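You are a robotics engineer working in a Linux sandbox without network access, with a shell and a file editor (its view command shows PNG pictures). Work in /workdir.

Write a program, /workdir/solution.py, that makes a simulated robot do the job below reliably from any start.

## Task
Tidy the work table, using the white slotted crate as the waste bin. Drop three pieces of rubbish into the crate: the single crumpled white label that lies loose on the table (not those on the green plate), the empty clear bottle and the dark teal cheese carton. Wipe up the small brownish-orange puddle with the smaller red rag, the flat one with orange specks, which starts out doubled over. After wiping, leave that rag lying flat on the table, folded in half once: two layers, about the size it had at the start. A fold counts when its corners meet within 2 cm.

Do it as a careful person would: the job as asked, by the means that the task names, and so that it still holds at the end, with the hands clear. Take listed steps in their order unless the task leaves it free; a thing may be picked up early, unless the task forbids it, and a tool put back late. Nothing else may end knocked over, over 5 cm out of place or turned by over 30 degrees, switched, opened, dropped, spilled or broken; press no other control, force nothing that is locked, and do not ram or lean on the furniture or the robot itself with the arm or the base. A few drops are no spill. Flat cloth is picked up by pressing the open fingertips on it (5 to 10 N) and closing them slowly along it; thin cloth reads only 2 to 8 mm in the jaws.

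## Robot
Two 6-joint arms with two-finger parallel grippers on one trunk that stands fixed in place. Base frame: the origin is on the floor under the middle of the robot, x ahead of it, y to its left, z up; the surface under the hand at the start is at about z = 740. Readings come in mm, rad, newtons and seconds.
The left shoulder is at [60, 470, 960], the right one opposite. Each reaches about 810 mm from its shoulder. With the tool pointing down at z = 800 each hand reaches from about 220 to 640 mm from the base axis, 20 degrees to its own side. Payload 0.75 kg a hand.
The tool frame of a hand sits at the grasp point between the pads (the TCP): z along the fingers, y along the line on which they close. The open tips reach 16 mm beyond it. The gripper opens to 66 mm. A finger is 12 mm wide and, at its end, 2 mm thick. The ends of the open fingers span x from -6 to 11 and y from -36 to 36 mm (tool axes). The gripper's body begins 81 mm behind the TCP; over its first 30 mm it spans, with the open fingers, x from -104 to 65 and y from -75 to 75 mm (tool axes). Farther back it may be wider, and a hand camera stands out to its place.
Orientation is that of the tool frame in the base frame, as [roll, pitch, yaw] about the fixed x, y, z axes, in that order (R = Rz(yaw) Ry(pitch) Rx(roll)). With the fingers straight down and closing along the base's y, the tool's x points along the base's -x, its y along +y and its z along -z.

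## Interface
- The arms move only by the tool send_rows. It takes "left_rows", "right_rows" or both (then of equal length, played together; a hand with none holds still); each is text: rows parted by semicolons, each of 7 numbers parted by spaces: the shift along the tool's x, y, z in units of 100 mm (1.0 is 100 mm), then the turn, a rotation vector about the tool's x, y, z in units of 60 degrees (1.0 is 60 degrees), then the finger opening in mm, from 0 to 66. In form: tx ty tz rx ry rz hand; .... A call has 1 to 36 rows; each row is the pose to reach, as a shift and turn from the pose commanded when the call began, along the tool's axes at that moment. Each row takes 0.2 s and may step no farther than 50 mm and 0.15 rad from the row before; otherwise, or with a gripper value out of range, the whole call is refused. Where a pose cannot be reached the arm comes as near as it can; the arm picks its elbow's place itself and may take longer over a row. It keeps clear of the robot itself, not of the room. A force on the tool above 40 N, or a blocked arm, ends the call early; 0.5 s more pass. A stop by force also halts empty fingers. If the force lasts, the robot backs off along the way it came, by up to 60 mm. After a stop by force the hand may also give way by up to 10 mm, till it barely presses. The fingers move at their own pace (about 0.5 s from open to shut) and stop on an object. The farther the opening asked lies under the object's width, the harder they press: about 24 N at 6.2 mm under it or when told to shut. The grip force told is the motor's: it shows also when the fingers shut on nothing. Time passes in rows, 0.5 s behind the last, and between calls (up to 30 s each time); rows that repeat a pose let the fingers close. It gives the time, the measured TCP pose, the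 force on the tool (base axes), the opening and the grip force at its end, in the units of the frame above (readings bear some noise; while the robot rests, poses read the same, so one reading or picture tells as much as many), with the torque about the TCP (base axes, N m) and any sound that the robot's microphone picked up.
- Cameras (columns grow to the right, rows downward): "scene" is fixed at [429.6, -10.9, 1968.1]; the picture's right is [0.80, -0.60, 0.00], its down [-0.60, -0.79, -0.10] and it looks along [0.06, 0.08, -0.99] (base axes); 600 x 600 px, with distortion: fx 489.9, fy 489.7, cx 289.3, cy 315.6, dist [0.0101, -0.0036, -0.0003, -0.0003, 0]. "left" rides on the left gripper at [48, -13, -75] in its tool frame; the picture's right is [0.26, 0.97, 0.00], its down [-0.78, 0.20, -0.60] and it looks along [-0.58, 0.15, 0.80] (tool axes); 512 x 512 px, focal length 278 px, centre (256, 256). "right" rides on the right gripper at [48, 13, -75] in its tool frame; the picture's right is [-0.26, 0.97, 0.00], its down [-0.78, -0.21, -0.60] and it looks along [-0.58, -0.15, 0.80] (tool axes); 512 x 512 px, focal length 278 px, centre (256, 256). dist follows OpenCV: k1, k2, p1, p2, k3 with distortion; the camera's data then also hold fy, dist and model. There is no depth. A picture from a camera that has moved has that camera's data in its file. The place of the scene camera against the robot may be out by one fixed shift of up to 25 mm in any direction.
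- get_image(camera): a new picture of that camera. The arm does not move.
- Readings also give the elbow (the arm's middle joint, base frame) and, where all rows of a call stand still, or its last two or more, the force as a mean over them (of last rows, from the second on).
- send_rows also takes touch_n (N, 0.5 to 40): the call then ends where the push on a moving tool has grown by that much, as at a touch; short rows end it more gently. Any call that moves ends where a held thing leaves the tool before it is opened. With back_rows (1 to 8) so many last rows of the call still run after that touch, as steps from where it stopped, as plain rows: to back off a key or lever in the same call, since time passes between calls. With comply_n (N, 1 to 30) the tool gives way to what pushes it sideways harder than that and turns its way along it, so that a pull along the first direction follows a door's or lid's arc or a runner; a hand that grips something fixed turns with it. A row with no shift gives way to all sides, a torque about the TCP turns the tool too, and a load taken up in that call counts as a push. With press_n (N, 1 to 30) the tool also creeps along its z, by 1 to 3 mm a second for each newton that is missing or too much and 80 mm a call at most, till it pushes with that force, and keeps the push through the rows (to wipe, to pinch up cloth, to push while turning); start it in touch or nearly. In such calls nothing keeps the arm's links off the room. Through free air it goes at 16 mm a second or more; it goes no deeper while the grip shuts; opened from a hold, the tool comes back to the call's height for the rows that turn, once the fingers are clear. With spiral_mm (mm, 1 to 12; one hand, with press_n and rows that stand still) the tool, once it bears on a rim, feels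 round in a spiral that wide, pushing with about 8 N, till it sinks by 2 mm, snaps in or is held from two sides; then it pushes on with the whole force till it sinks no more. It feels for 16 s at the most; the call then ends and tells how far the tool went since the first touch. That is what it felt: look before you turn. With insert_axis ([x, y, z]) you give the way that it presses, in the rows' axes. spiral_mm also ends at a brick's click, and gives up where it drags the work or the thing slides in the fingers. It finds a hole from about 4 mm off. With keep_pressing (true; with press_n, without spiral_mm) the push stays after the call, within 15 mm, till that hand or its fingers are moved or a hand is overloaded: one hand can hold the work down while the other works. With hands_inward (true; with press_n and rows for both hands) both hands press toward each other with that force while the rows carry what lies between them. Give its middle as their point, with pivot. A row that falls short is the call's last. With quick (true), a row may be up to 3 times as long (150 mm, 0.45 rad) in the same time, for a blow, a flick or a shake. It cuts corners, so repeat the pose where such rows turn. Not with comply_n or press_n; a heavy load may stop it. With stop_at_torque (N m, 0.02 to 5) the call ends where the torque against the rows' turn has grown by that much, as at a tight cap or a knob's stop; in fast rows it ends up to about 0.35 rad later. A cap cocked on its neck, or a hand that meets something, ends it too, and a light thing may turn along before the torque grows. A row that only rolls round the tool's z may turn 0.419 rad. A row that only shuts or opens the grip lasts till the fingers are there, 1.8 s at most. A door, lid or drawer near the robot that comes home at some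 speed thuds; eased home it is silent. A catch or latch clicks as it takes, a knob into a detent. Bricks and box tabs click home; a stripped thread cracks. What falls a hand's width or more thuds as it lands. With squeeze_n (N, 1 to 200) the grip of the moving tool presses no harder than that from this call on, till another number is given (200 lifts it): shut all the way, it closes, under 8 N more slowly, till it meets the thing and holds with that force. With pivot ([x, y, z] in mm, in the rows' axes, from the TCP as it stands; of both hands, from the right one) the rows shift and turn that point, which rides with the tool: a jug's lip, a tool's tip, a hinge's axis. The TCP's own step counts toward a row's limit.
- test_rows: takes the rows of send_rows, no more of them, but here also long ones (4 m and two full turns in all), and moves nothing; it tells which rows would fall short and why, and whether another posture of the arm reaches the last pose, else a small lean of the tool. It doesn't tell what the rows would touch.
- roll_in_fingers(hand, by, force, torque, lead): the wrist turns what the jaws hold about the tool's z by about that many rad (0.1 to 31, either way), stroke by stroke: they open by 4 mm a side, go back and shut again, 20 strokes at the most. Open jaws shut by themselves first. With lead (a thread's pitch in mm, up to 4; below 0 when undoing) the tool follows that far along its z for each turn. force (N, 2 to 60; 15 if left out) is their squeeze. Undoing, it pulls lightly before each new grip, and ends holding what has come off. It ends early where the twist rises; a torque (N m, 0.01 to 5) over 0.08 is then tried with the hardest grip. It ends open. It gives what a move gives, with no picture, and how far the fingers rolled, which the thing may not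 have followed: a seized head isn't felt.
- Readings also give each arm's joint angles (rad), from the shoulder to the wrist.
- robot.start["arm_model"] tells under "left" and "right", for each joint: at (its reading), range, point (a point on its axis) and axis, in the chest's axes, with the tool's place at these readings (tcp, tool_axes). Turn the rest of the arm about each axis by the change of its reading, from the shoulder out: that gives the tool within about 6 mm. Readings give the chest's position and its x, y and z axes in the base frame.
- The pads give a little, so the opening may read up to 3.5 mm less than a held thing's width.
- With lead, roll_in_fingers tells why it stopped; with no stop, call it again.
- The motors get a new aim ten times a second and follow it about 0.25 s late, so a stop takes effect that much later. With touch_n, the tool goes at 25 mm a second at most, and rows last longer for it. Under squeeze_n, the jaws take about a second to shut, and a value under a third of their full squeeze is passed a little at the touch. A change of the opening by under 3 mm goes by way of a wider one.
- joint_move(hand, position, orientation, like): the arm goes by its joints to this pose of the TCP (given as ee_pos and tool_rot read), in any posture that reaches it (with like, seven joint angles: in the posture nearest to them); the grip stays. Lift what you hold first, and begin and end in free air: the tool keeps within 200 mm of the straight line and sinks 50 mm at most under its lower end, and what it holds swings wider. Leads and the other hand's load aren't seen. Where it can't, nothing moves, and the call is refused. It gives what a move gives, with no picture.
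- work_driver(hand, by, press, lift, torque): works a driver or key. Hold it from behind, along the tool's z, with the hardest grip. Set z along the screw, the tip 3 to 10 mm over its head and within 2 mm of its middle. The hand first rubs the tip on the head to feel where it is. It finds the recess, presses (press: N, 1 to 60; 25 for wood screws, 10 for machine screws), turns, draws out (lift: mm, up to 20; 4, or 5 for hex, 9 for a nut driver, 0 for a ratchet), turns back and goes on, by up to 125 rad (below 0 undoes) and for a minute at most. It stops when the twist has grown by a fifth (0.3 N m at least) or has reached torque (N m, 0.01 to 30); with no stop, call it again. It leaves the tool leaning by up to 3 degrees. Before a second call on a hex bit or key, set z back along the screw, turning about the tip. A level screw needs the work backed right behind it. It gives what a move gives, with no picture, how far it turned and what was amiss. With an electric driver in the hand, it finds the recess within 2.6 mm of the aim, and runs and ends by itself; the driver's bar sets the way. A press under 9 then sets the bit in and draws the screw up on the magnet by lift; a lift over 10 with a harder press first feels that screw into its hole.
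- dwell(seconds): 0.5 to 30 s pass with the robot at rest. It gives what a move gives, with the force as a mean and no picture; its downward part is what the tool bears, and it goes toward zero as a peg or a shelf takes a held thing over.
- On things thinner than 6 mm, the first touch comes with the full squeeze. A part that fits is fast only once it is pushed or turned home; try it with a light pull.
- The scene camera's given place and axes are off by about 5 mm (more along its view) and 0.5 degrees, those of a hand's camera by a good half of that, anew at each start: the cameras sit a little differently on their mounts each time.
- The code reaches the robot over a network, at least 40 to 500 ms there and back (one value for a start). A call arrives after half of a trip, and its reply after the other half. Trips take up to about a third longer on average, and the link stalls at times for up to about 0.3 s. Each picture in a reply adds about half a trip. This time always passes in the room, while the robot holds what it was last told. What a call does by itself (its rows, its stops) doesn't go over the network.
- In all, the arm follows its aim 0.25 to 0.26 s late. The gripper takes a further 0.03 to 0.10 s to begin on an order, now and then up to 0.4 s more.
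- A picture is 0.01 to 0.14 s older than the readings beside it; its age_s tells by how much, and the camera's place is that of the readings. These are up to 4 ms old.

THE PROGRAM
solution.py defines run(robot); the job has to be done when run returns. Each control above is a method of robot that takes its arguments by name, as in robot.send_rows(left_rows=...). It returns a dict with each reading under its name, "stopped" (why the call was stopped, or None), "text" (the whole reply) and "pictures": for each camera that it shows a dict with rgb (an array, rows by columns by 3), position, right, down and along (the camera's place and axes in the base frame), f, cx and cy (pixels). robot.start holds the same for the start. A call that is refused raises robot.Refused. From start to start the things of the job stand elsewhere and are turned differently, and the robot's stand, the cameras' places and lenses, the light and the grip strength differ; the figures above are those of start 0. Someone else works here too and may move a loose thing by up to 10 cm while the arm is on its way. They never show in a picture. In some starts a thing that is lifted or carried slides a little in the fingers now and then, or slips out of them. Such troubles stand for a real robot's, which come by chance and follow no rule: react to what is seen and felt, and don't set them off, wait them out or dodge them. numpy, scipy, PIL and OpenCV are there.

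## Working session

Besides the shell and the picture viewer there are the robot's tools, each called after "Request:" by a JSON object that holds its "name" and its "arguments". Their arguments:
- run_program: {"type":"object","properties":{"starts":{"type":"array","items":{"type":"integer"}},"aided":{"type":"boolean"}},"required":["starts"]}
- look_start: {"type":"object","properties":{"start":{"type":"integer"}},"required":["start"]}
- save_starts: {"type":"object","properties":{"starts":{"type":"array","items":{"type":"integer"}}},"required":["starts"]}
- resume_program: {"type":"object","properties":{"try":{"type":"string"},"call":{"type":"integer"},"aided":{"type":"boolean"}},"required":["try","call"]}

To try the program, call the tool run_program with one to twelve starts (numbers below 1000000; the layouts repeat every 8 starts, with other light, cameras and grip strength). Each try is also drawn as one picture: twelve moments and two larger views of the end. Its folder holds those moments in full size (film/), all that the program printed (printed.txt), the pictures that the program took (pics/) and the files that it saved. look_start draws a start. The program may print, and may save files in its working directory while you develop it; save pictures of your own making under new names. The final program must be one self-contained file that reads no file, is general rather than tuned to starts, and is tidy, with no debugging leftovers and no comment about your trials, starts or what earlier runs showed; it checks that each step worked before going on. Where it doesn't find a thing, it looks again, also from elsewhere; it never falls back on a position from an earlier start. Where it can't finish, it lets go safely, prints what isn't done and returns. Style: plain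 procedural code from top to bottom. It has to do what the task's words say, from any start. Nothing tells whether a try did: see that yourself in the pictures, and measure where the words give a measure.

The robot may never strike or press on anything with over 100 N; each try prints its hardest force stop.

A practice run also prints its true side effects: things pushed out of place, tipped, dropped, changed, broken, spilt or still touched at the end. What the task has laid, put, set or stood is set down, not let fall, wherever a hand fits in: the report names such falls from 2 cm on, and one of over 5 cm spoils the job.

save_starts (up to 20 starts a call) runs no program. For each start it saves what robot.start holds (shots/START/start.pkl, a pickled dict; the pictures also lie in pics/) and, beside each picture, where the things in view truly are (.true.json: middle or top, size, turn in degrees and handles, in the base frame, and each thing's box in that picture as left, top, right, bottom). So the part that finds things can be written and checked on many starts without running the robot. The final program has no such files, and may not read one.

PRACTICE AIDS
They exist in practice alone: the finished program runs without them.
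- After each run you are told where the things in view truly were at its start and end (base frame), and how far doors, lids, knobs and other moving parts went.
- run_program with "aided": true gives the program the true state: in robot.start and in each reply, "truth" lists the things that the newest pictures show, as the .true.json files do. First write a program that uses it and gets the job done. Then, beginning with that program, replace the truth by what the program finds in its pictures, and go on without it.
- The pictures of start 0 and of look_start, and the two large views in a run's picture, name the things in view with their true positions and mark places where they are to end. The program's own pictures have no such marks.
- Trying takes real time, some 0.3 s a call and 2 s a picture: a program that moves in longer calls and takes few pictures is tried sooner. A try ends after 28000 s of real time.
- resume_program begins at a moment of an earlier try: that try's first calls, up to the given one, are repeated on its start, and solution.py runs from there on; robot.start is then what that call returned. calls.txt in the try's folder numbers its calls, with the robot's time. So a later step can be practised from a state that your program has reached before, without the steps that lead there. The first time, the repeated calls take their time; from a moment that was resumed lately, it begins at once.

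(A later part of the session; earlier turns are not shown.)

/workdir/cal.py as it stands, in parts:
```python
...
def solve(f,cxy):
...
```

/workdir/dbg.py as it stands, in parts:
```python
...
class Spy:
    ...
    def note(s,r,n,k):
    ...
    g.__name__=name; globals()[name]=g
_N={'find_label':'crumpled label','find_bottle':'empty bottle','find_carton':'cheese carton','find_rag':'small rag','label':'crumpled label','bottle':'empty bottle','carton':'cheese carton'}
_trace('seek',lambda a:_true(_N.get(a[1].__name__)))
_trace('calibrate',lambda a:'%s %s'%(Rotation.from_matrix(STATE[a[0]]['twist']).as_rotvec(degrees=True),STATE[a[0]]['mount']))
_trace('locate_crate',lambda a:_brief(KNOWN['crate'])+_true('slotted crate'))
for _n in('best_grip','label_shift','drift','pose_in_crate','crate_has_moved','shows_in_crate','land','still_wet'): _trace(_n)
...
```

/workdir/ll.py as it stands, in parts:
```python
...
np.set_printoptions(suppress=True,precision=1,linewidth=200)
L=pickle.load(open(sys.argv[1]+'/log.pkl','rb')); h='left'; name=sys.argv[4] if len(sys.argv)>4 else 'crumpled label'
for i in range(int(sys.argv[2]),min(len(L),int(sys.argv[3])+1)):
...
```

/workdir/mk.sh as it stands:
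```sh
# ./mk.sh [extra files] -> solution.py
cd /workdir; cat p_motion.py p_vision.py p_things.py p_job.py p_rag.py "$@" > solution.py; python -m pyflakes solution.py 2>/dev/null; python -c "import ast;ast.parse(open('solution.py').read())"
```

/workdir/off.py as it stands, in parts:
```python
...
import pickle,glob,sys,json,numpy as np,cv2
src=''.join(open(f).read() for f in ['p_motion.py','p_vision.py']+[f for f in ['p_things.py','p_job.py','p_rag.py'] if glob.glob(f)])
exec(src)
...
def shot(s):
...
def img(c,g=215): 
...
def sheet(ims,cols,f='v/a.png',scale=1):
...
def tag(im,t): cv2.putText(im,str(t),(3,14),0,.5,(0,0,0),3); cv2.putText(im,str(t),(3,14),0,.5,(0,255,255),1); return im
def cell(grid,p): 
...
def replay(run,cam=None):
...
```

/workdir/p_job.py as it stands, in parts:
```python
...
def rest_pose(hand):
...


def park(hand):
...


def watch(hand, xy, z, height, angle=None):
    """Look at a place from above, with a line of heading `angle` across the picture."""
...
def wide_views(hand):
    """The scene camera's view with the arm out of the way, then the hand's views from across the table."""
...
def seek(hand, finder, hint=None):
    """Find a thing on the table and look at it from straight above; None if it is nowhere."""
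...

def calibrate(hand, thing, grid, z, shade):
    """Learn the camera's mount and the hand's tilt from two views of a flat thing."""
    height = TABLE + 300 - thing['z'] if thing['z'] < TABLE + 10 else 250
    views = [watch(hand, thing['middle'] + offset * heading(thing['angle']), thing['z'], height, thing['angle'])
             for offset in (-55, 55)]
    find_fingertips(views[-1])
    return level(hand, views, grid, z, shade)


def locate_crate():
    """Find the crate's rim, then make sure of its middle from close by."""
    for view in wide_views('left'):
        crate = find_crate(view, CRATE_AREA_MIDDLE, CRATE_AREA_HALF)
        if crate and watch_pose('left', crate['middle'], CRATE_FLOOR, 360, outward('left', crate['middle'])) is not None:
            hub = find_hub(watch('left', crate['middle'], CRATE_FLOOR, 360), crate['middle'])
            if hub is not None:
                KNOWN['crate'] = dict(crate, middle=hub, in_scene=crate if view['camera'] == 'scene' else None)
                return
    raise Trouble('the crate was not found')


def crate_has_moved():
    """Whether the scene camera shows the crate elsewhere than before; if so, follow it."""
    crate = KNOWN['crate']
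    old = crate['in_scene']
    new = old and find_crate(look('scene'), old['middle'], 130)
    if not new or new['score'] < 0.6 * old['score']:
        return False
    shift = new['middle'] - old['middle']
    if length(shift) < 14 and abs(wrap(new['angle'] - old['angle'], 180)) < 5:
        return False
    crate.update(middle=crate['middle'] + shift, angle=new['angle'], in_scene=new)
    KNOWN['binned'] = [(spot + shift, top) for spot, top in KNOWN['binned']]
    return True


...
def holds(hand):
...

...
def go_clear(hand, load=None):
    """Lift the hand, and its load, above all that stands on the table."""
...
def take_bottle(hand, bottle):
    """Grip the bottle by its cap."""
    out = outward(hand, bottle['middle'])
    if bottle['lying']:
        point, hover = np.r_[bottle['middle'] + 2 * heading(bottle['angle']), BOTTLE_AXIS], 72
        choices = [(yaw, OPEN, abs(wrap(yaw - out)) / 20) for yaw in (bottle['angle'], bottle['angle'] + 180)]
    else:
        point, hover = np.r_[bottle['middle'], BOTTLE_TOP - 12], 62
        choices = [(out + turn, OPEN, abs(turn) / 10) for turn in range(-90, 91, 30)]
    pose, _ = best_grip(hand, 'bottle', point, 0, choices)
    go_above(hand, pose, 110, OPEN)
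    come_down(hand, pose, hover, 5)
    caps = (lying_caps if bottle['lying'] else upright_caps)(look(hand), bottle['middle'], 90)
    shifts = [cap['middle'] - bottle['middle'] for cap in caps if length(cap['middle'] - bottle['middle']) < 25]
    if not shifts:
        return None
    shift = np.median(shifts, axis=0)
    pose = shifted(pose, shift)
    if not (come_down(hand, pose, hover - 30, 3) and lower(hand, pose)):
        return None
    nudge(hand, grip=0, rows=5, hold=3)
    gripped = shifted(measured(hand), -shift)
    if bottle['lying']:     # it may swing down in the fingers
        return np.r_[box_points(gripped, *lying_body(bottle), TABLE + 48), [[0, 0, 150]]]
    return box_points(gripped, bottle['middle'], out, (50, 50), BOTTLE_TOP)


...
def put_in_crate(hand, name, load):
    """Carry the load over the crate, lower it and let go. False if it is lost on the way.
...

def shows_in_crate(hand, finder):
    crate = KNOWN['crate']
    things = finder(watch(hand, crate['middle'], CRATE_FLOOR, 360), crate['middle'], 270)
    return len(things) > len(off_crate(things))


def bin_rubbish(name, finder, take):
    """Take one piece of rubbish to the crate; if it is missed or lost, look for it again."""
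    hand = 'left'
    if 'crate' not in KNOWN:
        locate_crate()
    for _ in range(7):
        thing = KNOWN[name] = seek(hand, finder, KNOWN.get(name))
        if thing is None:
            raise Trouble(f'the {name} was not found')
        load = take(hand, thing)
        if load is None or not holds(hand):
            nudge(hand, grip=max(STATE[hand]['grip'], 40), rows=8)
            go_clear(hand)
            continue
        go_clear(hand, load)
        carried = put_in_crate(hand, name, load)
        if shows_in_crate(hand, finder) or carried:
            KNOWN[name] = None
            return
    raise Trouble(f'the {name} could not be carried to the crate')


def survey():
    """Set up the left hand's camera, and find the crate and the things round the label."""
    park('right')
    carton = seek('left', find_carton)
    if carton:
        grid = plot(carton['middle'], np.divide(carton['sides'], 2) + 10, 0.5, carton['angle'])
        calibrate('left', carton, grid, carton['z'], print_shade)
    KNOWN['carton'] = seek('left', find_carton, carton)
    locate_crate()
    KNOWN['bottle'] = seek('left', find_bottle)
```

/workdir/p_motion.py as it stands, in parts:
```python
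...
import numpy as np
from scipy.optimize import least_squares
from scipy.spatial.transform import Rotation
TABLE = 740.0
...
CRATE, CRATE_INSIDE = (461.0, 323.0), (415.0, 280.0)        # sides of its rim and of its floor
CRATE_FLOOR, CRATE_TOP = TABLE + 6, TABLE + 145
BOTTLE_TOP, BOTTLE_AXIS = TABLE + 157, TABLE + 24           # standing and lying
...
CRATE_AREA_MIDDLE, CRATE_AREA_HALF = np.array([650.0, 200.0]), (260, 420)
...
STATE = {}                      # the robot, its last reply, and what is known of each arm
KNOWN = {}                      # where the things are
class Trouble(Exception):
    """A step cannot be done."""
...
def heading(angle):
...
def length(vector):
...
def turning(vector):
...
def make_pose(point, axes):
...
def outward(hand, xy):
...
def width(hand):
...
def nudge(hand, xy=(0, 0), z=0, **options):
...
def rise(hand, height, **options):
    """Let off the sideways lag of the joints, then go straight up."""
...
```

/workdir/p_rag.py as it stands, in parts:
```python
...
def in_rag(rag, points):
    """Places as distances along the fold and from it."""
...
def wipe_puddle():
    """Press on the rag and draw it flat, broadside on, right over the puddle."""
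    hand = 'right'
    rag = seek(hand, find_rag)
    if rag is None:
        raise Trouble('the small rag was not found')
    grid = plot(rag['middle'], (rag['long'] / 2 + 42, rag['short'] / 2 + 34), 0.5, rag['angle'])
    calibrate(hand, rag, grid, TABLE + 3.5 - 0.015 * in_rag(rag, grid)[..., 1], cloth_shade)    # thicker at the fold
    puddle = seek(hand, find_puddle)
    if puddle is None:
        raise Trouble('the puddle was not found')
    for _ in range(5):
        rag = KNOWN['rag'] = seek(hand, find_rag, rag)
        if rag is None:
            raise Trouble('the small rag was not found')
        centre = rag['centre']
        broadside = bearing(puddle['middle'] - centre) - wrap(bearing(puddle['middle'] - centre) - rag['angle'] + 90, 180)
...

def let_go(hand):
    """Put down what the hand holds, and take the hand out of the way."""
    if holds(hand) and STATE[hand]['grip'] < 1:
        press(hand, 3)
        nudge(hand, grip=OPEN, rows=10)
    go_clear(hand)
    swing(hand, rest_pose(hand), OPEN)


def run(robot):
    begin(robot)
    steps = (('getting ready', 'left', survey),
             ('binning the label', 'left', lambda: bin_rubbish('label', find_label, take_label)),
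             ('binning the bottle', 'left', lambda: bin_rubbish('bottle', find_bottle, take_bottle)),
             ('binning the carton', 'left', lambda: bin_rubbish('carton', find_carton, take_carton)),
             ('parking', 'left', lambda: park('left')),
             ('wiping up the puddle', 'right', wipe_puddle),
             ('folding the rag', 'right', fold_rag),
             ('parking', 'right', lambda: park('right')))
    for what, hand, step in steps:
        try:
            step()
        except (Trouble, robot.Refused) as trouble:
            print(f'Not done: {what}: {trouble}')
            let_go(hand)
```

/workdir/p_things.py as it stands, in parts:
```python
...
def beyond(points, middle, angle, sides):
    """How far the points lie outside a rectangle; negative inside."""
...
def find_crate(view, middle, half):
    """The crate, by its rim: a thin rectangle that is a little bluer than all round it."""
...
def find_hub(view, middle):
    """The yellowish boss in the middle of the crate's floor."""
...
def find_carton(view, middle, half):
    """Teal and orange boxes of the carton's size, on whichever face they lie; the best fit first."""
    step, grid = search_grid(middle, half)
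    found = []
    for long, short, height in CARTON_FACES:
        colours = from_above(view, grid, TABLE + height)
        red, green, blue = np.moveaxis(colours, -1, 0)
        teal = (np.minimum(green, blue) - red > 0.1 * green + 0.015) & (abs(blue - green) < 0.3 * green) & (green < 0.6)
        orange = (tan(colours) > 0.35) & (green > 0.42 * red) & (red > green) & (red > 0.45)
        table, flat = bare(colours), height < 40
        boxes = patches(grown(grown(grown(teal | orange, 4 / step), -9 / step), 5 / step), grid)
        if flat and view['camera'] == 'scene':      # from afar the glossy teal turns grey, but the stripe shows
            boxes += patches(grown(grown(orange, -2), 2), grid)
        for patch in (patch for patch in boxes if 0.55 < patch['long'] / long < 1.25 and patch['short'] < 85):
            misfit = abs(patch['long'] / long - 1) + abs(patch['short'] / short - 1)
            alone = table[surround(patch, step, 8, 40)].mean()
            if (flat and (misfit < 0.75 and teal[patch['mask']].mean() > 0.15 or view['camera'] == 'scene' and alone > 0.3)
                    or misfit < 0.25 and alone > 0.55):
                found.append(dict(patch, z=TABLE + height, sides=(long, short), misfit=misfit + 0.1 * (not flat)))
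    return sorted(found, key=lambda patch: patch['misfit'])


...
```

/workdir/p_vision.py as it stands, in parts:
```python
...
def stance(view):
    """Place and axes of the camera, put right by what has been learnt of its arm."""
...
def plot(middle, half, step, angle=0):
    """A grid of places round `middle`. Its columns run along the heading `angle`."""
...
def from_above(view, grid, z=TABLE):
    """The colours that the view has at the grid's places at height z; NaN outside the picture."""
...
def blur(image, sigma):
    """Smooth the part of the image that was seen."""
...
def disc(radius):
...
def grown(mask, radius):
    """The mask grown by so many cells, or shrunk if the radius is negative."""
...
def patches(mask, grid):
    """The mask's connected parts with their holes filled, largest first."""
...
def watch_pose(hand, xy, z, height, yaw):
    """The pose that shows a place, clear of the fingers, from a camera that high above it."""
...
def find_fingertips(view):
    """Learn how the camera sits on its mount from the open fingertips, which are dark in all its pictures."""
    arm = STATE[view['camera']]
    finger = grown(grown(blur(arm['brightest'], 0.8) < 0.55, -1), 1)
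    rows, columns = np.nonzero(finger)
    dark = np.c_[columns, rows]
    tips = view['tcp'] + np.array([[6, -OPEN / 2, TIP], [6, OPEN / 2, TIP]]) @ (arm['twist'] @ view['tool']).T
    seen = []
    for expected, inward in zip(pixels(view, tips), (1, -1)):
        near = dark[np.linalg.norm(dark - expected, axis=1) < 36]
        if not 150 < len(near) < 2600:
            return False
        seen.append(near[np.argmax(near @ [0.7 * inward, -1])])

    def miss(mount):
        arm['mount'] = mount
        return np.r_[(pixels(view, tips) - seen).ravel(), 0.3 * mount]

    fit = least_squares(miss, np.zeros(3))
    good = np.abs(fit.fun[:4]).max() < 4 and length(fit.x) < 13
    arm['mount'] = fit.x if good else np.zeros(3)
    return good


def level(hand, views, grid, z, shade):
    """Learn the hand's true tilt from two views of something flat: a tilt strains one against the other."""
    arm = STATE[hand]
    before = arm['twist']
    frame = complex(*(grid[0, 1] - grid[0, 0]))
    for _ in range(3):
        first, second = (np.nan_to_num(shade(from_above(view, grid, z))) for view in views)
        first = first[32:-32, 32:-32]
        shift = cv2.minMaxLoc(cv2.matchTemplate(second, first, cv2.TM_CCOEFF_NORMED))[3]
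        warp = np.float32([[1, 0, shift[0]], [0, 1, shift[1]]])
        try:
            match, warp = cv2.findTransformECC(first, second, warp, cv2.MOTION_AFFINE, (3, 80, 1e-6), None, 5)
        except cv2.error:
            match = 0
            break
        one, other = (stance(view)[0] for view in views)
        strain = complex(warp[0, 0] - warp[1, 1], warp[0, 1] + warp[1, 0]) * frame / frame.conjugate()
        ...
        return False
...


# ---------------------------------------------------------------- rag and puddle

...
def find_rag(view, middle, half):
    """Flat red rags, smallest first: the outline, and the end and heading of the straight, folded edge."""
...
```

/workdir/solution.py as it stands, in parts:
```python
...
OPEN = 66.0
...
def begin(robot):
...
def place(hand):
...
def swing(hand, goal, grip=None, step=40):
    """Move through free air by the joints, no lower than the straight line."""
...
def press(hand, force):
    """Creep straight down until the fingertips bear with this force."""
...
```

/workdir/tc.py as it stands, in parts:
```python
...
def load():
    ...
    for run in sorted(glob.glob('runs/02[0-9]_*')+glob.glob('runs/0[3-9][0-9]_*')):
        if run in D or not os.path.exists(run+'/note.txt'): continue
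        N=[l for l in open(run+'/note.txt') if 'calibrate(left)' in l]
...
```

View /workdir/v/a.png

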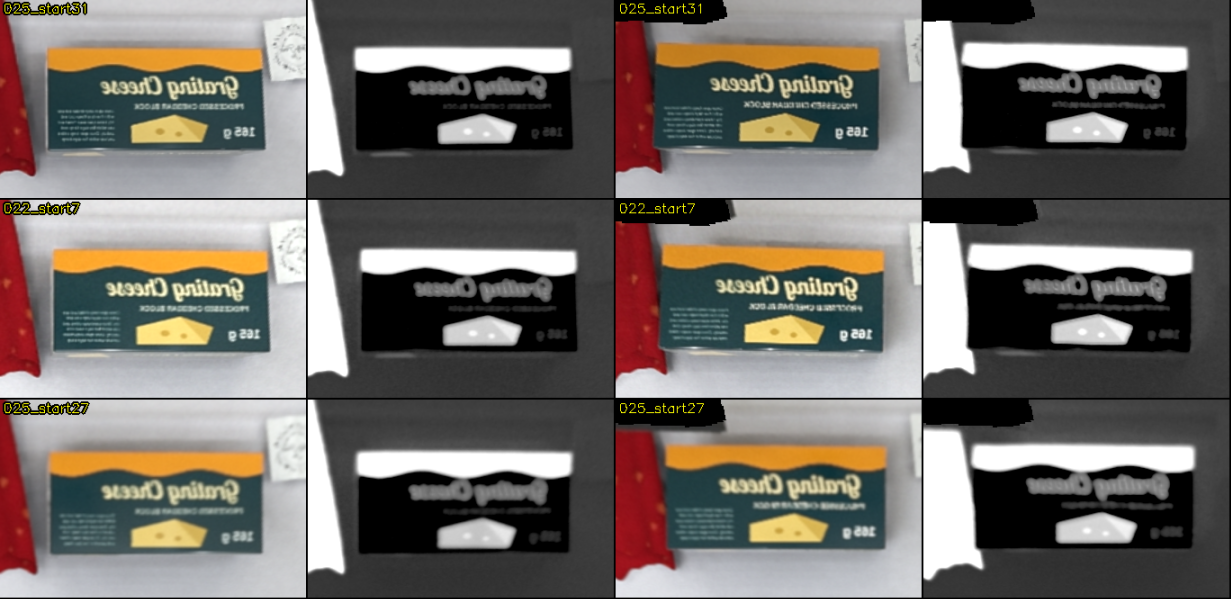

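```bash
cd /workdir && python3 - <<'E'
s=open('p_vision.py').read()
a=s.index('def level('); b=s.index('# ---------------------------------------------------------------- rag and puddle')
s=s[:a]+'''def level(hand, views, thing, finder, shade, border, slope):
    """Learn the hand's true tilt from two views of a flat thing: a tilt strains one against the other.

    The piece that is compared reaches `border` beyond the thing, whose top sinks by `slope` across it.
    """
    arm = STATE[hand]
    before, match = arm['twist'], 0
    offsets = plot(np.zeros(2), np.array([thing['long'], thing['short']]) / 2 + border + 16, 0.5, thing['angle'])
    z = thing['z'] + slope * offsets @ heading(thing['angle'] + 90)
    for _ in range(3):
        found = [finder(view, thing['middle'], thing['long'] / 2 + 80) for view in views]
        if not all(found):
            break
        first, second = (np.nan_to_num(shade(from_above(view, seen[0]['middle'] + offsets, z)))
                         for view, seen in zip(views, found))
        first = first[32:-32, 32:-32]
        shift = cv2.minMaxLoc(cv2.matchTemplate(second, first, cv2.TM_CCOEFF_NORMED))[3]
        warp = np.float32([[1, 0, shift[0]], [0, 1, shift[1]]])
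        try:
            match, warp = cv2.findTransformECC(first, second, warp, cv2.MOTION_AFFINE, (3, 80, 1e-6), None, 5)
        except cv2.error:
            match = 0
            break
        one, other = (stance(view)[0] for view in views)
        strain = complex(warp[0, 0] - warp[1, 1], warp[0, 1] + warp[1, 0]) * complex(*heading(2 * thing['angle']))
        tilt = np.degrees(1) * strain * ((one[2] + other[2]) / 2 - thing['z']) / complex(*(other - one)[:2])
        arm['twist'] = turning([tilt.imag, -tilt.real, 0]) @ arm['twist']
    if match < 0.85 or arm['twist'][2, 2] < np.cos(np.radians(9)):
        arm['twist'] = before
        return False
    arm['aim'] = make_pose(arm['aim'][:3, 3], arm['twist'] @ before.T @ arm['aim'][:3, :3])
    return True


'''+s[b:]
open('p_vision.py','w').write(s)
E
cat > tc2.py <<'E'
from tc import *
import cal
D=load(); shot(0)
for run,d in D.items():
    arm=STATE['left']; arm.update(d['arm']); old=Rotation.from_matrix(arm['twist']).as_rotvec(degrees=True); arm['twist']=np.eye(3)
    V=[v for i,v in d['views'] if d['k']-4<=i<=d['k']]; s=int(run.split('start')[1]); y=100+[0,50,50,0,150,0,50,0][s%8]
    c=find_carton(V[0],np.array([320,y*1.]),200)[0]; out=[]
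    for b in(-3,-6):
        arm['twist']=np.eye(3); ok=level('left',V[1:],c,find_carton,print_shade,b,0); out.append((ok,Rotation.from_matrix(arm['twist']).as_rotvec(degrees=True)[:2]))
    P=[]
    for i,v in d['views']:
        if d['k']-4<=i<=d['k']:
            cv2.imwrite('/tmp/c.png',img(v['colours'])); json.dump(dict(position=v['position'].tolist(),right=v['axes'][0].tolist(),down=v['axes'][1].tolist(),along=v['axes'][2].tolist(),f=v['lens'][0,0],cx=v['lens'][0,2]+.5,cy=v['lens'][1,2]+.5),open('/tmp/c.json','w'))
            r=cal.solve('/tmp/c.png',(320,y))
            if r: P.append(r[1])
    print(run[5:].ljust(12),s%8,'old',old[:2],'new',*[o[1] if o[0] else 'FAIL' for o in out],'pnp',np.median(P,0) if P else None,'mount',arm['mount'])
E
python3 tc2.py
```

```text
020_start1   1 old [0. 0.] new [ 0.5 -1.1] [ 0.4 -1.2] pnp [ 0.8 -0.3 -1.4] mount [0. 0. 0.]
020_start8   0 old [0. 0.] new [0.6 0.3] [ 1.2 -0.4] pnp [ 1.8  2.9 -0.7] mount [-0.1 -1.5 -1.3]
022_start4   4 old [ 1.3 -1.6] new [ 1.4 -1.6] [ 1.3 -1.8] pnp [ 2.  -1.7 -3.1] mount [-1.1 -1.  -2. ]
022_start5   5 old [-1.8  2.3] new [-4.4  3.9] [-2.1  2.7] pnp [-1.9  4.2  1.9] mount [ 0.2  1.7 -0.1]
022_start6   6 old [-0.  -2.1] new [ 0.3 -2.8] [ 0.1 -3.1] pnp [ 0.4 -3.  -0.4] mount [-4.6 -1.8 -1.3]
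022_start7   7 old [ 2.8 -6.1] new [ 2.5 -4.2] [ 2.3 -4.4] pnp [ 3.3 -4.5 -0. ] mount [-1.9 -0.9 -3.6]
023_start18  2 old [-5.1  0.2] new [-7.9  0.8] [-5.2  0.2] pnp [-4.9  3.1  2.8] mount [-1.2 -1.7 -0.3]
023_start20  4 old [ 0.6 -1. ] new [ 0.9 -1.2] [ 1.  -1.4] pnp [ 2.3 -1.7 -2.8] mount [-4.4  0.   0.2]
023_start21  5 old [-1.5  2.6] new [-1.8  2.8] [-1.7  2.7] pnp [-3.   5.1  1.8] mount [-5.5  2.8  1.5]
023_start24  0 old [ 0.8 -0.1] new [ 0.9 -0.1] [ 0.8 -0.2] pnp [ 1.8  0.7 -1.1] mount [-4.2 -4.4  2.4]
025_start25  1 old [ 0.1 -1.4] new [ 0.6 -1.4] [ 0.4 -1.6] pnp [ 1.   0.1 -1.5] mount [0. 0. 0.]
025_start27  3 old [ 3.  -0.1] new [1.1 1.2] [ 2.2 -0.1] pnp [ 2.8  4.8 -1.2] mount [-7.7 -0.5  3.1]
025_start30  6 old [ 0.5 -3.1] new [ 0.1 -2.9] [-0. -3.] pnp [ 0.3 -1.1 -0.6] mount [-6.   0.6  2. ]
025_start31  7 old [3.8 4.5] new [ 2.4 -4. ] [ 2.2 -4.1] pnp [ 2.8 -3.3 -0.1] mount [-3.   1.7  2.9]
```

```bash
cd /workdir && cat > tc3.py <<'E'
from off import *
import os
for run in sorted(glob.glob('runs/02[2-5]_*')):
    N=[l for l in open(run+'/note.txt')]
    for hand in('left','right'):
        K=[int(l.split()[0]) for l in N if 'calibrate(%s)'%hand in l]
        if not K: continue
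        k=K[0]; V=[]; M=[]
        for i,v,T in replay(run,hand):
            if i>k+(60 if hand=='left' else 20): break
            if k-4<=i<=k: V.append(v)
            if i>=k and v['tcp'][2]>900 and width(hand)>65:
                ok=find_fingertips(v); M.append(str(STATE[hand]['mount'].round().astype(int)) if ok else 'x')
            if i==k+2: old=Rotation.from_matrix(STATE[hand]['twist']).as_rotvec(degrees=True)[:2]
        out=''
        if hand=='right':
            STATE[hand]['twist']=np.eye(3); r=find_rag(V[0],np.array([380,20.]),250)[0]
            ok=level(hand,V[1:],r,find_rag,cloth_shade,20,.015); out='%s -> %s %s'%(old,ok,Rotation.from_matrix(STATE[hand]['twist']).as_rotvec(degrees=True)[:2])
        print(run[5:],int(run.split('start')[1])%8,hand,out,M[0],M[min(2,len(M)-1)],M[-1])
E
python3 tc3.py
```

```text
022_start4 4 left  [-1 -1 -2] [ 1  0 -2] [ 0 -1 -2]
022_start4 4 right [ 1.3 -1.6] -> True [-0.9  0. ] [-3 -2  2] [-3 -1  2] [-3 -1  2]
022_start5 5 left  [0 2 0] [1 3 0] [1 2 0]
022_start5 5 right [-1.8  2.3] -> True [-0.6 -0.9] [-6  3  3] [-6  3  2] [-6  3  2]
022_start6 6 left  [-5 -2 -1] [-3  0 -1] [-4  0  0]
022_start6 6 right [-0.  -2.1] -> True [-0.5  0.3] [-1  0 -2] [ 0 -1 -3] [ 0 -1 -3]
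022_start7 7 left  [-2 -1 -4] [ 0  1 -4] [ 1  0 -4]
022_start7 7 right [ 2.8 -6.1] -> True [1.4 1.4] [ 1 -2 -3] [ 1 -2 -2] [ 1 -2 -2]
023_start18 2 left  [-1 -2  0] [1 0 0] [-1 -1  1]
023_start18 2 right [-5.1  0.2] -> True [-0.1 -3.3] [ 0 -3  1] [ 0 -3  1] [ 0 -3  1]
023_start20 4 left  [-4  0  0] [-4  2  1] [-4  1  1]
023_start20 4 right [ 0.6 -1. ] -> True [ 0.3 -0.1] [-6  2  6] [-4  2  5] [-6  2  6]
023_start21 5 left  [-6  3  2] [-3  4  1] [-4  4  2]
023_start21 5 right [-1.5  2.6] -> True [-0.4 -0.8] [ 1 -2  2] [ 1 -3  1] [ 1 -3  1]
023_start24 0 left  [-4 -4  2] [-3 -3  3] [-4 -3  3]
023_start24 0 right [ 0.8 -0.1] -> True [-1.1 -0.8] [-5 -6  4] [-4 -6  3] [-4 -6  3]
024_start18 2 right [ 0.8 -0.1] -> True [-0.3 -3.5] [ 0 -3  1] [-2 -4  1] [ 1 -3  1]
024_start20 4 right [ 0.8 -0.1] -> True [0.7 0.1] [-6  2  6] [-4  2  6] [-6  2  6]
024_start21 5 right [ 0.8 -0.1] -> True [-0.6 -0.6] [ 0 -2  2] [-2 -2  2] [ 0 -3  2]
024_start24 0 right [ 0.8 -0.1] -> True [-1.1 -0.8] [-5 -6  4] [-5 -6  4] [-5 -6  4]
025_start25 1 left  x [-4  1  2] [-4  0  1]
025_start27 3 left  [-8  0  3] [-6  1  3] [-6  0  3]
025_start30 6 left  [-6  1  2] [-4  2  3] [-6  2  2]
025_start31 7 left  [-3  2  3] [-1  3  4] [-2  4  4]
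```

```bash
cd /workdir; cat > ts.py <<'E'
# usage: ts.py run... -> crate views used by shows_in_crate, with what the finder sees
from off import *
ims=[]
for run in sys.argv[1:]:
    N=[l for l in open(run+'/note.txt') if 'shows_in_crate' in l]; K={int(l.split()[0]):l for l in N}
    for i,v,T in replay(run,'left'):
        if i in K:
            f=globals()[K[i].split('left ')[1].split(')')[0]]; c=T['slotted crate']; m=np.array(c['centre'][:2]); g=plot(m,215,1.4)
            if f.__name__ not in WANT: continue
            im=img(from_above(v,g,750))
            for t in f(v,m,270): cv2.circle(im,tuple(cell(g,t['middle'])[0]),16,(0,0,255),1)
            ims.append(tag(im,run[5:]+' '+f.__name__[5:]))
sheet(ims,4)
E
sed -i 's/^ims=\[\]/import os; ims=[]; WANT=os.environ["W"]/' ts.py; W=find_label python3 ts.py runs/025_start25 runs/025_start27 runs/023_* ; cp v/a.png v/b.png; W="find_carton" python3 ts.py runs/023_start18 runs/023_start21; python3 -c "
import cv2,numpy as np
a=cv2.imread('/workdir/v/b.png');b=cv2.imread('/workdir/v/a.png');h=b.shape[0];w=a.shape[1]//2;a[-h:,w:]=b[:,:w];cv2.imwrite('/workdir/v/a.png',a)"
```

```text
(no output)
```

View /workdir/v/a.png

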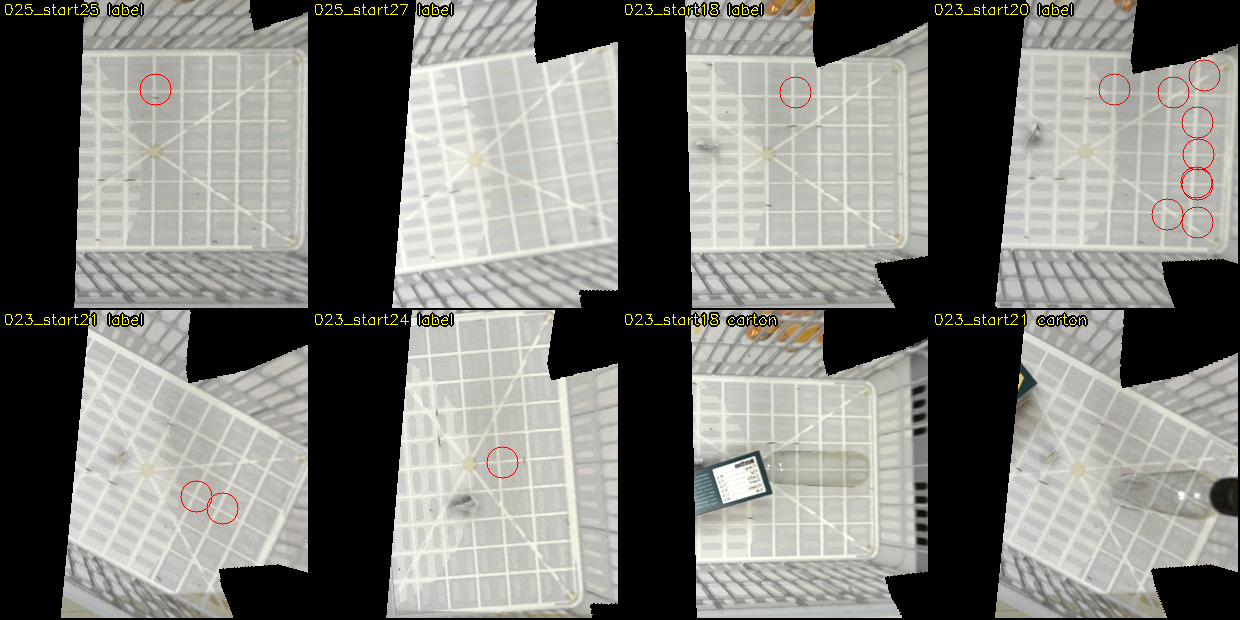

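```bash
cd /workdir && cat > ts2.py <<'E'
from off import *
def newly_dark(before,after,crate):
    grid = plot(crate['middle'], np.divide(CRATE_INSIDE, 2) - 8, 1.0, crate['angle'])
    old, new = (np.log(from_above(view, grid, CRATE_FLOOR).mean(axis=-1) + 0.05) for view in (before, after))
    old, new = (np.nan_to_num(blur(shade, 2) - blur(shade + 0 * (old + new), 25)) for shade in (old, new))
    d=new - cv2.erode(old, disc(4))
    return [int((d<-t).sum()) for t in (.03,.05,.08)]
for run in sorted(glob.glob('runs/02[35]_*')):
    N=[l for l in open(run+'/note.txt') if 'shows_in_crate' in l or 'locate_crate' in l]; K={int(l.split()[0]):l for l in N}; last=None; o=[]
    for i,v,T in replay(run,'left'):
        if i in K:
            if last is None:
                m=np.array(K[i].split('middle=[')[1].split(']')[0].split(),float); crate=dict(middle=m,angle=float(K[i].split('angle=')[1].split('}')[0]))
            else:
                n=K[i].split('find_')[1].split(')')[0]; t=T[{'label':'crumpled label','bottle':'empty bottle','carton':'cheese carton'}[n]]
                o.append('%s %s %s'%(n[0],'IN' if beyond(t['centre'][:2],m,crate['angle'],CRATE)<0 else 'out',newly_dark(last,v,crate)))
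            last=v
    print(run[5:],' | '.join(o))
E
python3 ts2.py
```

```text
023_start18 l IN [789, 560, 372] | b IN [4154, 3322, 1962] | c IN [11864, 9275, 6836]
023_start20 l IN [653, 556, 451] | b IN [3360, 2526, 1388] | c IN [5667, 5139, 4482]
023_start21 l IN [2089, 1163, 750] | b IN [3635, 2615, 1640] | c IN [1896, 1516, 1232]
023_start24 l IN [4826, 2123, 917] | b IN [3672, 2904, 1973] | c out [260, 155, 4] | c IN [6154, 5821, 5328]
025_start25 l out [13, 2, 0] | b out [5, 0, 0] | b IN [2643, 1620, 761] | c out [12, 0, 0] | c IN [6348, 5865, 5481]
025_start27 l out [128, 72, 0] | b out [0, 0, 0] | b IN [1783, 1422, 883] | c out [52, 7, 0] | c IN [6614, 6125, 5487]
025_start30 l out [1, 0, 0] | l out [492, 153, 25] | b out [6, 3, 0] | b IN [4073, 3106, 1917] | c out [32, 4, 0] | c IN [660, 554, 440]
025_start31 b out [825, 543, 396] | b out [48, 11, 0]
```

```bash
cd /workdir && python3 - <<'E'
def sub(f,a,b):
    s=open(f).read(); assert s.count(a)==1,(f,a,s.count(a)); open(f,'w').write(s.replace(a,b))
def between(f,a,b,new):
    s=open(f).read(); i=s.index(a); j=s.index(b,i) if b else len(s); open(f,'w').write(s[:i]+new+s[j:])
sub('p_motion.py','from scipy.optimize','from scipy.ndimage import binary_fill_holes\nfrom scipy.optimize')
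sub('p_things.py',"boxes = patches(grown(grown(grown(teal | orange, 4 / step), -9 / step), 5 / step), grid)",
 "boxes = patches(grown(grown(binary_fill_holes(grown(teal | orange, 4 / step)), -9 / step), 5 / step), grid)")
sub('p_vision.py',"""    fit = least_squares(miss, np.zeros(3))
    good = np.abs(fit.fun[:4]).max() < 4 and length(fit.x) < 13
    arm['mount'] = fit.x if good else np.zeros(3)
    return good
""","""    before = arm['mount']
    fit = least_squares(miss, np.zeros(3))
    arm['mount'] = fit.x if np.abs(fit.fun[:4]).max() < 4 and length(fit.x) < 13 else before
""")
sub('p_vision.py',"        if not 150 < len(near) < 2600:\n            return False","        if not 150 < len(near) < 2600:\n            return")
between('p_job.py','def calibrate(','def crate_has_moved','''def calibrate(hand, thing, finder, shade, border, slope=0):
    """Learn the camera's mount and the hand's tilt from two views of a flat thing."""
    for offset, height in ((55, 255 + 45 * (thing['z'] < TABLE + 10)), (45, 320)):
        views = [watch(hand, thing['middle'] + side * heading(thing['angle']), thing['z'], height, thing['angle'])
                 for side in (-offset, offset)]
        find_fingertips(views[-1])
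        if level(hand, views, thing, finder, shade, border, slope):
            return


def watch_crate(middle):
    """Look at the crate's floor, most of all at the near half. None if it is out of reach."""
    out = outward('left', middle)
    spot = middle - 70 * heading(out)
    return None if watch_pose('left', spot, CRATE_FLOOR, 360, out) is None else watch('left', spot, CRATE_FLOOR, 360)


def locate_crate():
    """Find the crate's rim, then make sure of its middle from close by."""
    for view in wide_views('left'):
        crate = find_crate(view, CRATE_AREA_MIDDLE, CRATE_AREA_HALF)
        close = crate and watch_crate(crate['middle'])
        hub = find_hub(close, crate['middle']) if close else None
        if hub is not None:
            KNOWN['crate'] = dict(crate, middle=hub, view=close, in_scene=crate if view['camera'] == 'scene' else None)
            return
    raise Trouble('the crate was not found')


def crate_has_gained():
    """Whether something new darkens the crate's floor since it was last looked at."""
    crate = KNOWN['crate']
    before, crate['view'] = crate['view'], watch_crate(crate['middle']) or crate['view']
    grid = plot(crate['middle'], np.divide(CRATE_INSIDE, 2) - 8, 1.0, crate['angle'])
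    shades = np.log([from_above(view, grid, CRATE_FLOOR).mean(axis=-1) + 0.05 for view in (before, crate['view'])])
    shades[:, np.isnan(shades).any(axis=0)] = np.nan
    old, new = (np.nan_to_num(blur(shade, 2) - blur(shade, 25)) for shade in shades)
    return np.sum(new < cv2.erode(old, disc(4)) - 0.08) > 150


''')
between('p_job.py','def shows_in_crate',None,'''def bin_rubbish(name, finder, take):
    """Take one piece of rubbish to the crate; if it is missed or lost, look for it again."""
    hand, in_crate = 'left', False
    if 'crate' not in KNOWN:
        locate_crate()
    for _ in range(7):
        thing = KNOWN[name] = seek(hand, finder, KNOWN.get(name))
        if thing is None and in_crate:
            return
        if thing is None:
            raise Trouble(f'the {name} is neither on the table nor to be seen in the crate')
        load = take(hand, thing)
        if load is None or not holds(hand):
            rise(hand, 2, step=5)
            nudge(hand, grip=max(STATE[hand]['grip'], 40), rows=8)
            go_clear(hand)
            continue
        go_clear(hand, load)
        arrived = put_in_crate(hand, name, load)
        in_crate = crate_has_gained()
        if arrived and in_crate:
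            KNOWN[name] = None
            return
    raise Trouble(f'the {name} could not be carried to the crate')


def survey():
    """Set up the left hand's camera, and find the crate and the things round the label."""
    park('right')
    carton = seek('left', find_carton)
    if carton:
        calibrate('left', carton, find_carton, print_shade, -6)
    locate_crate()
    find_fingertips(KNOWN['crate']['view'])
    KNOWN['carton'] = seek('left', find_carton, carton)
    KNOWN['bottle'] = seek('left', find_bottle)
''')
sub('p_job.py',"""    \"\"\"Grip the bottle by its cap.\"\"\"
    out = outward(hand, bottle['middle'])
    if bottle['lying']:
        point, hover = np.r_[bottle['middle'] + 2 * heading(bottle['angle']), BOTTLE_AXIS], 72
""","""    \"\"\"Grip the bottle by its cap, or by its body where it lies with the cap close to the crate.\"\"\"
    out, crate = outward(hand, bottle['middle']), KNOWN['crate']
    if bottle['lying']:
        spots = [bottle['middle'] + along * heading(bottle['angle']) for along in (2, 60, 110)]
        spot = max(spots, key=lambda spot: min(beyond(spot, crate['middle'], crate['angle'], CRATE), 80))
        point, hover = np.r_[spot, BOTTLE_AXIS], 72
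""")
sub('p_rag.py',"""    grid = plot(rag['middle'], (rag['long'] / 2 + 42, rag['short'] / 2 + 34), 0.5, rag['angle'])
    calibrate(hand, rag, grid, TABLE + 3.5 - 0.015 * in_rag(rag, grid)[..., 1], cloth_shade)    # thicker at the fold
""","""    calibrate(hand, rag, find_rag, cloth_shade, 20, slope=0.015)        # it is thicker at the fold
""")
sub('dbg.py',"'shows_in_crate'","'crate_has_gained','level'")
E
python3 t5.py e | tail -8
```

```text
[('empty  hand hit', 42), ('empty  scene hit', 19), ('empty  scene miss', 1)]
miss 0se
wrong pose
false 1se [302.  80.] 764; 10se [317.  75.] 764; 5:3e [214. 489.] 764; 5:42e [554. -61.] 764;
```

```bash
cd /workdir; grep -n "def calibrate" -A 10 p_job.py; grep -n "def crate_has_gained\|def watch_crate\|def bin_rubbish\|def survey" p_job.py; cat t5.py; python3 t5.py c | tail -5
```

```text
70:def calibrate(hand, thing, finder, shade, border, slope=0):
71-    """Learn the camera's mount and the hand's tilt from two views of a flat thing."""
72-    for offset, height in ((55, 255 + 45 * (thing['z'] < TABLE + 10)), (45, 320)):
73-        views = [watch(hand, thing['middle'] + side * heading(thing['angle']), thing['z'], height, thing['angle'])
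74-                 for side in (-offset, offset)]
75-        find_fingertips(views[-1])
76-        if level(hand, views, thing, finder, shade, border, slope):
77-            return
78-
79-
80-def watch_crate(middle):
80:def watch_crate(middle):
99:def crate_has_gained():
390:def bin_rubbish(name, finder, take):
416:def survey():
from off import *
from collections import Counter
C=Counter(); B=[]; M=[]; W=[]
for tg,v,T in cached():
    for f,n in ((find_bottle,'empty bottle'),(find_carton,'cheese carton')):
        if n not in T or n[0] not in sys.argv[1]: continue
        c=np.array(T[n]['centre'],float)
        if c[0]>590: continue
        F=f(v,WORK_MIDDLE,WORK_HALF); top=BOTTLE_TOP if f is find_bottle else 775
        vis=np.isfinite(from_above(v,plot(c[:2],(25,25) if f is find_bottle else (30,62),5),top)).all()
        good=[p for p in F if length(p['middle']-c[:2])<60]; bad=[p for p in F if length(p['middle']-c[:2])>=60]
        k=n[:6]+(' scene' if v['camera']=='scene' else ' hand')
        if vis: C[k+(' hit' if good else ' miss')]+=1
        if good and good[0]['z']!=top: W.append(tg+n[0])
        if bad: B.append(('*' if F[0] is bad[0] else '')+'%s%s %s %d;'%(tg,n[0],bad[0]['middle'].round(),bad[0]['z']))
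        if vis and not good: M.append(tg+n[0])
print(sorted(C.items())); print('miss',*M); print('wrong pose',*W); print('false',' '.join(B)[:1200])
[('cheese hand hit', 49), ('cheese scene hit', 20)]
miss
wrong pose 0sc
false 5:25c [649. -47.] 798; 5:42c [649. -45.] 798; 6:25c [652.  15.] 798; 7:11c [673.  -5.] 775;
```

```bash
cd /workdir && cat > ed.py <<'E'
def sub(f,a,b):
    s=open(f).read(); assert s.count(a)==1,(f,a,s.count(a)); open(f,'w').write(s.replace(a,b))
def between(f,a,b,new):
    s=open(f).read(); i=s.index(a); j=s.index(b,i) if b else len(s); open(f,'w').write(s[:i]+new+s[j:])
E
python3 - <<'E'
from ed import *
sub('p_job.py',"""    for offset, height in ((55, 255 + 45 * (thing['z'] < TABLE + 10)), (45, 320)):
        views = [watch(hand, thing['middle'] + side * heading(thing['angle']), thing['z'], height, thing['angle'])
                 for side in (-offset, offset)]
""","""    for offset, level_with in ((55, TABLE + 295), (45, TABLE + 330)):
        spots = [thing['middle'] + side * heading(thing['angle']) for side in (-offset, offset)]
        views = [watch(hand, spot, thing['z'], level_with - thing['z'], thing['angle']) for spot in spots]
""".replace('level_with','camera_z'))
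between('p_rag.py','def let_go',None,'''def let_go(hand):
    """Put down what the hand holds, and take the hand out of the way."""
    if holds(hand) and STATE[hand]['grip'] < 1:
        for _ in range(4):
            height = place(hand)[2]
            press(hand, 4)
            if place(hand)[2] > height - 10:
                break
        nudge(hand, grip=OPEN, rows=10)
    go_clear(hand)
    swing(hand, rest_pose(hand), OPEN)


def run(robot):
    begin(robot)
    steps = (('getting ready', 'left', survey),
             ('binning the label', 'left', lambda: bin_rubbish('label', find_label, take_label)),
             ('binning the bottle', 'left', lambda: bin_rubbish('bottle', find_bottle, take_bottle)),
             ('binning the carton', 'left', lambda: bin_rubbish('carton', find_carton, take_carton)),
             ('parking the left arm', 'left', lambda: park('left')),
             ('wiping up the puddle', 'right', wipe_puddle),
             ('folding the rag', 'right', fold_rag),
             ('parking the right arm', 'right', lambda: park('right')))
    for what, hand, step in steps:
        try:
            step()
        except (Trouble, robot.Refused, ValueError, cv2.error) as trouble:
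            print(f'Not done: {what}: {trouble}')
            try:
                let_go(hand)
            except robot.Refused as refusal:
                print(f'Not done: all that comes after, since the {hand} arm cannot be moved clear: {refusal}')
                return
''')
E
./mk.sh dbg.py; python3 -m pyflakes solution.py 2>/dev/null | head
```

```text
(no output)
```

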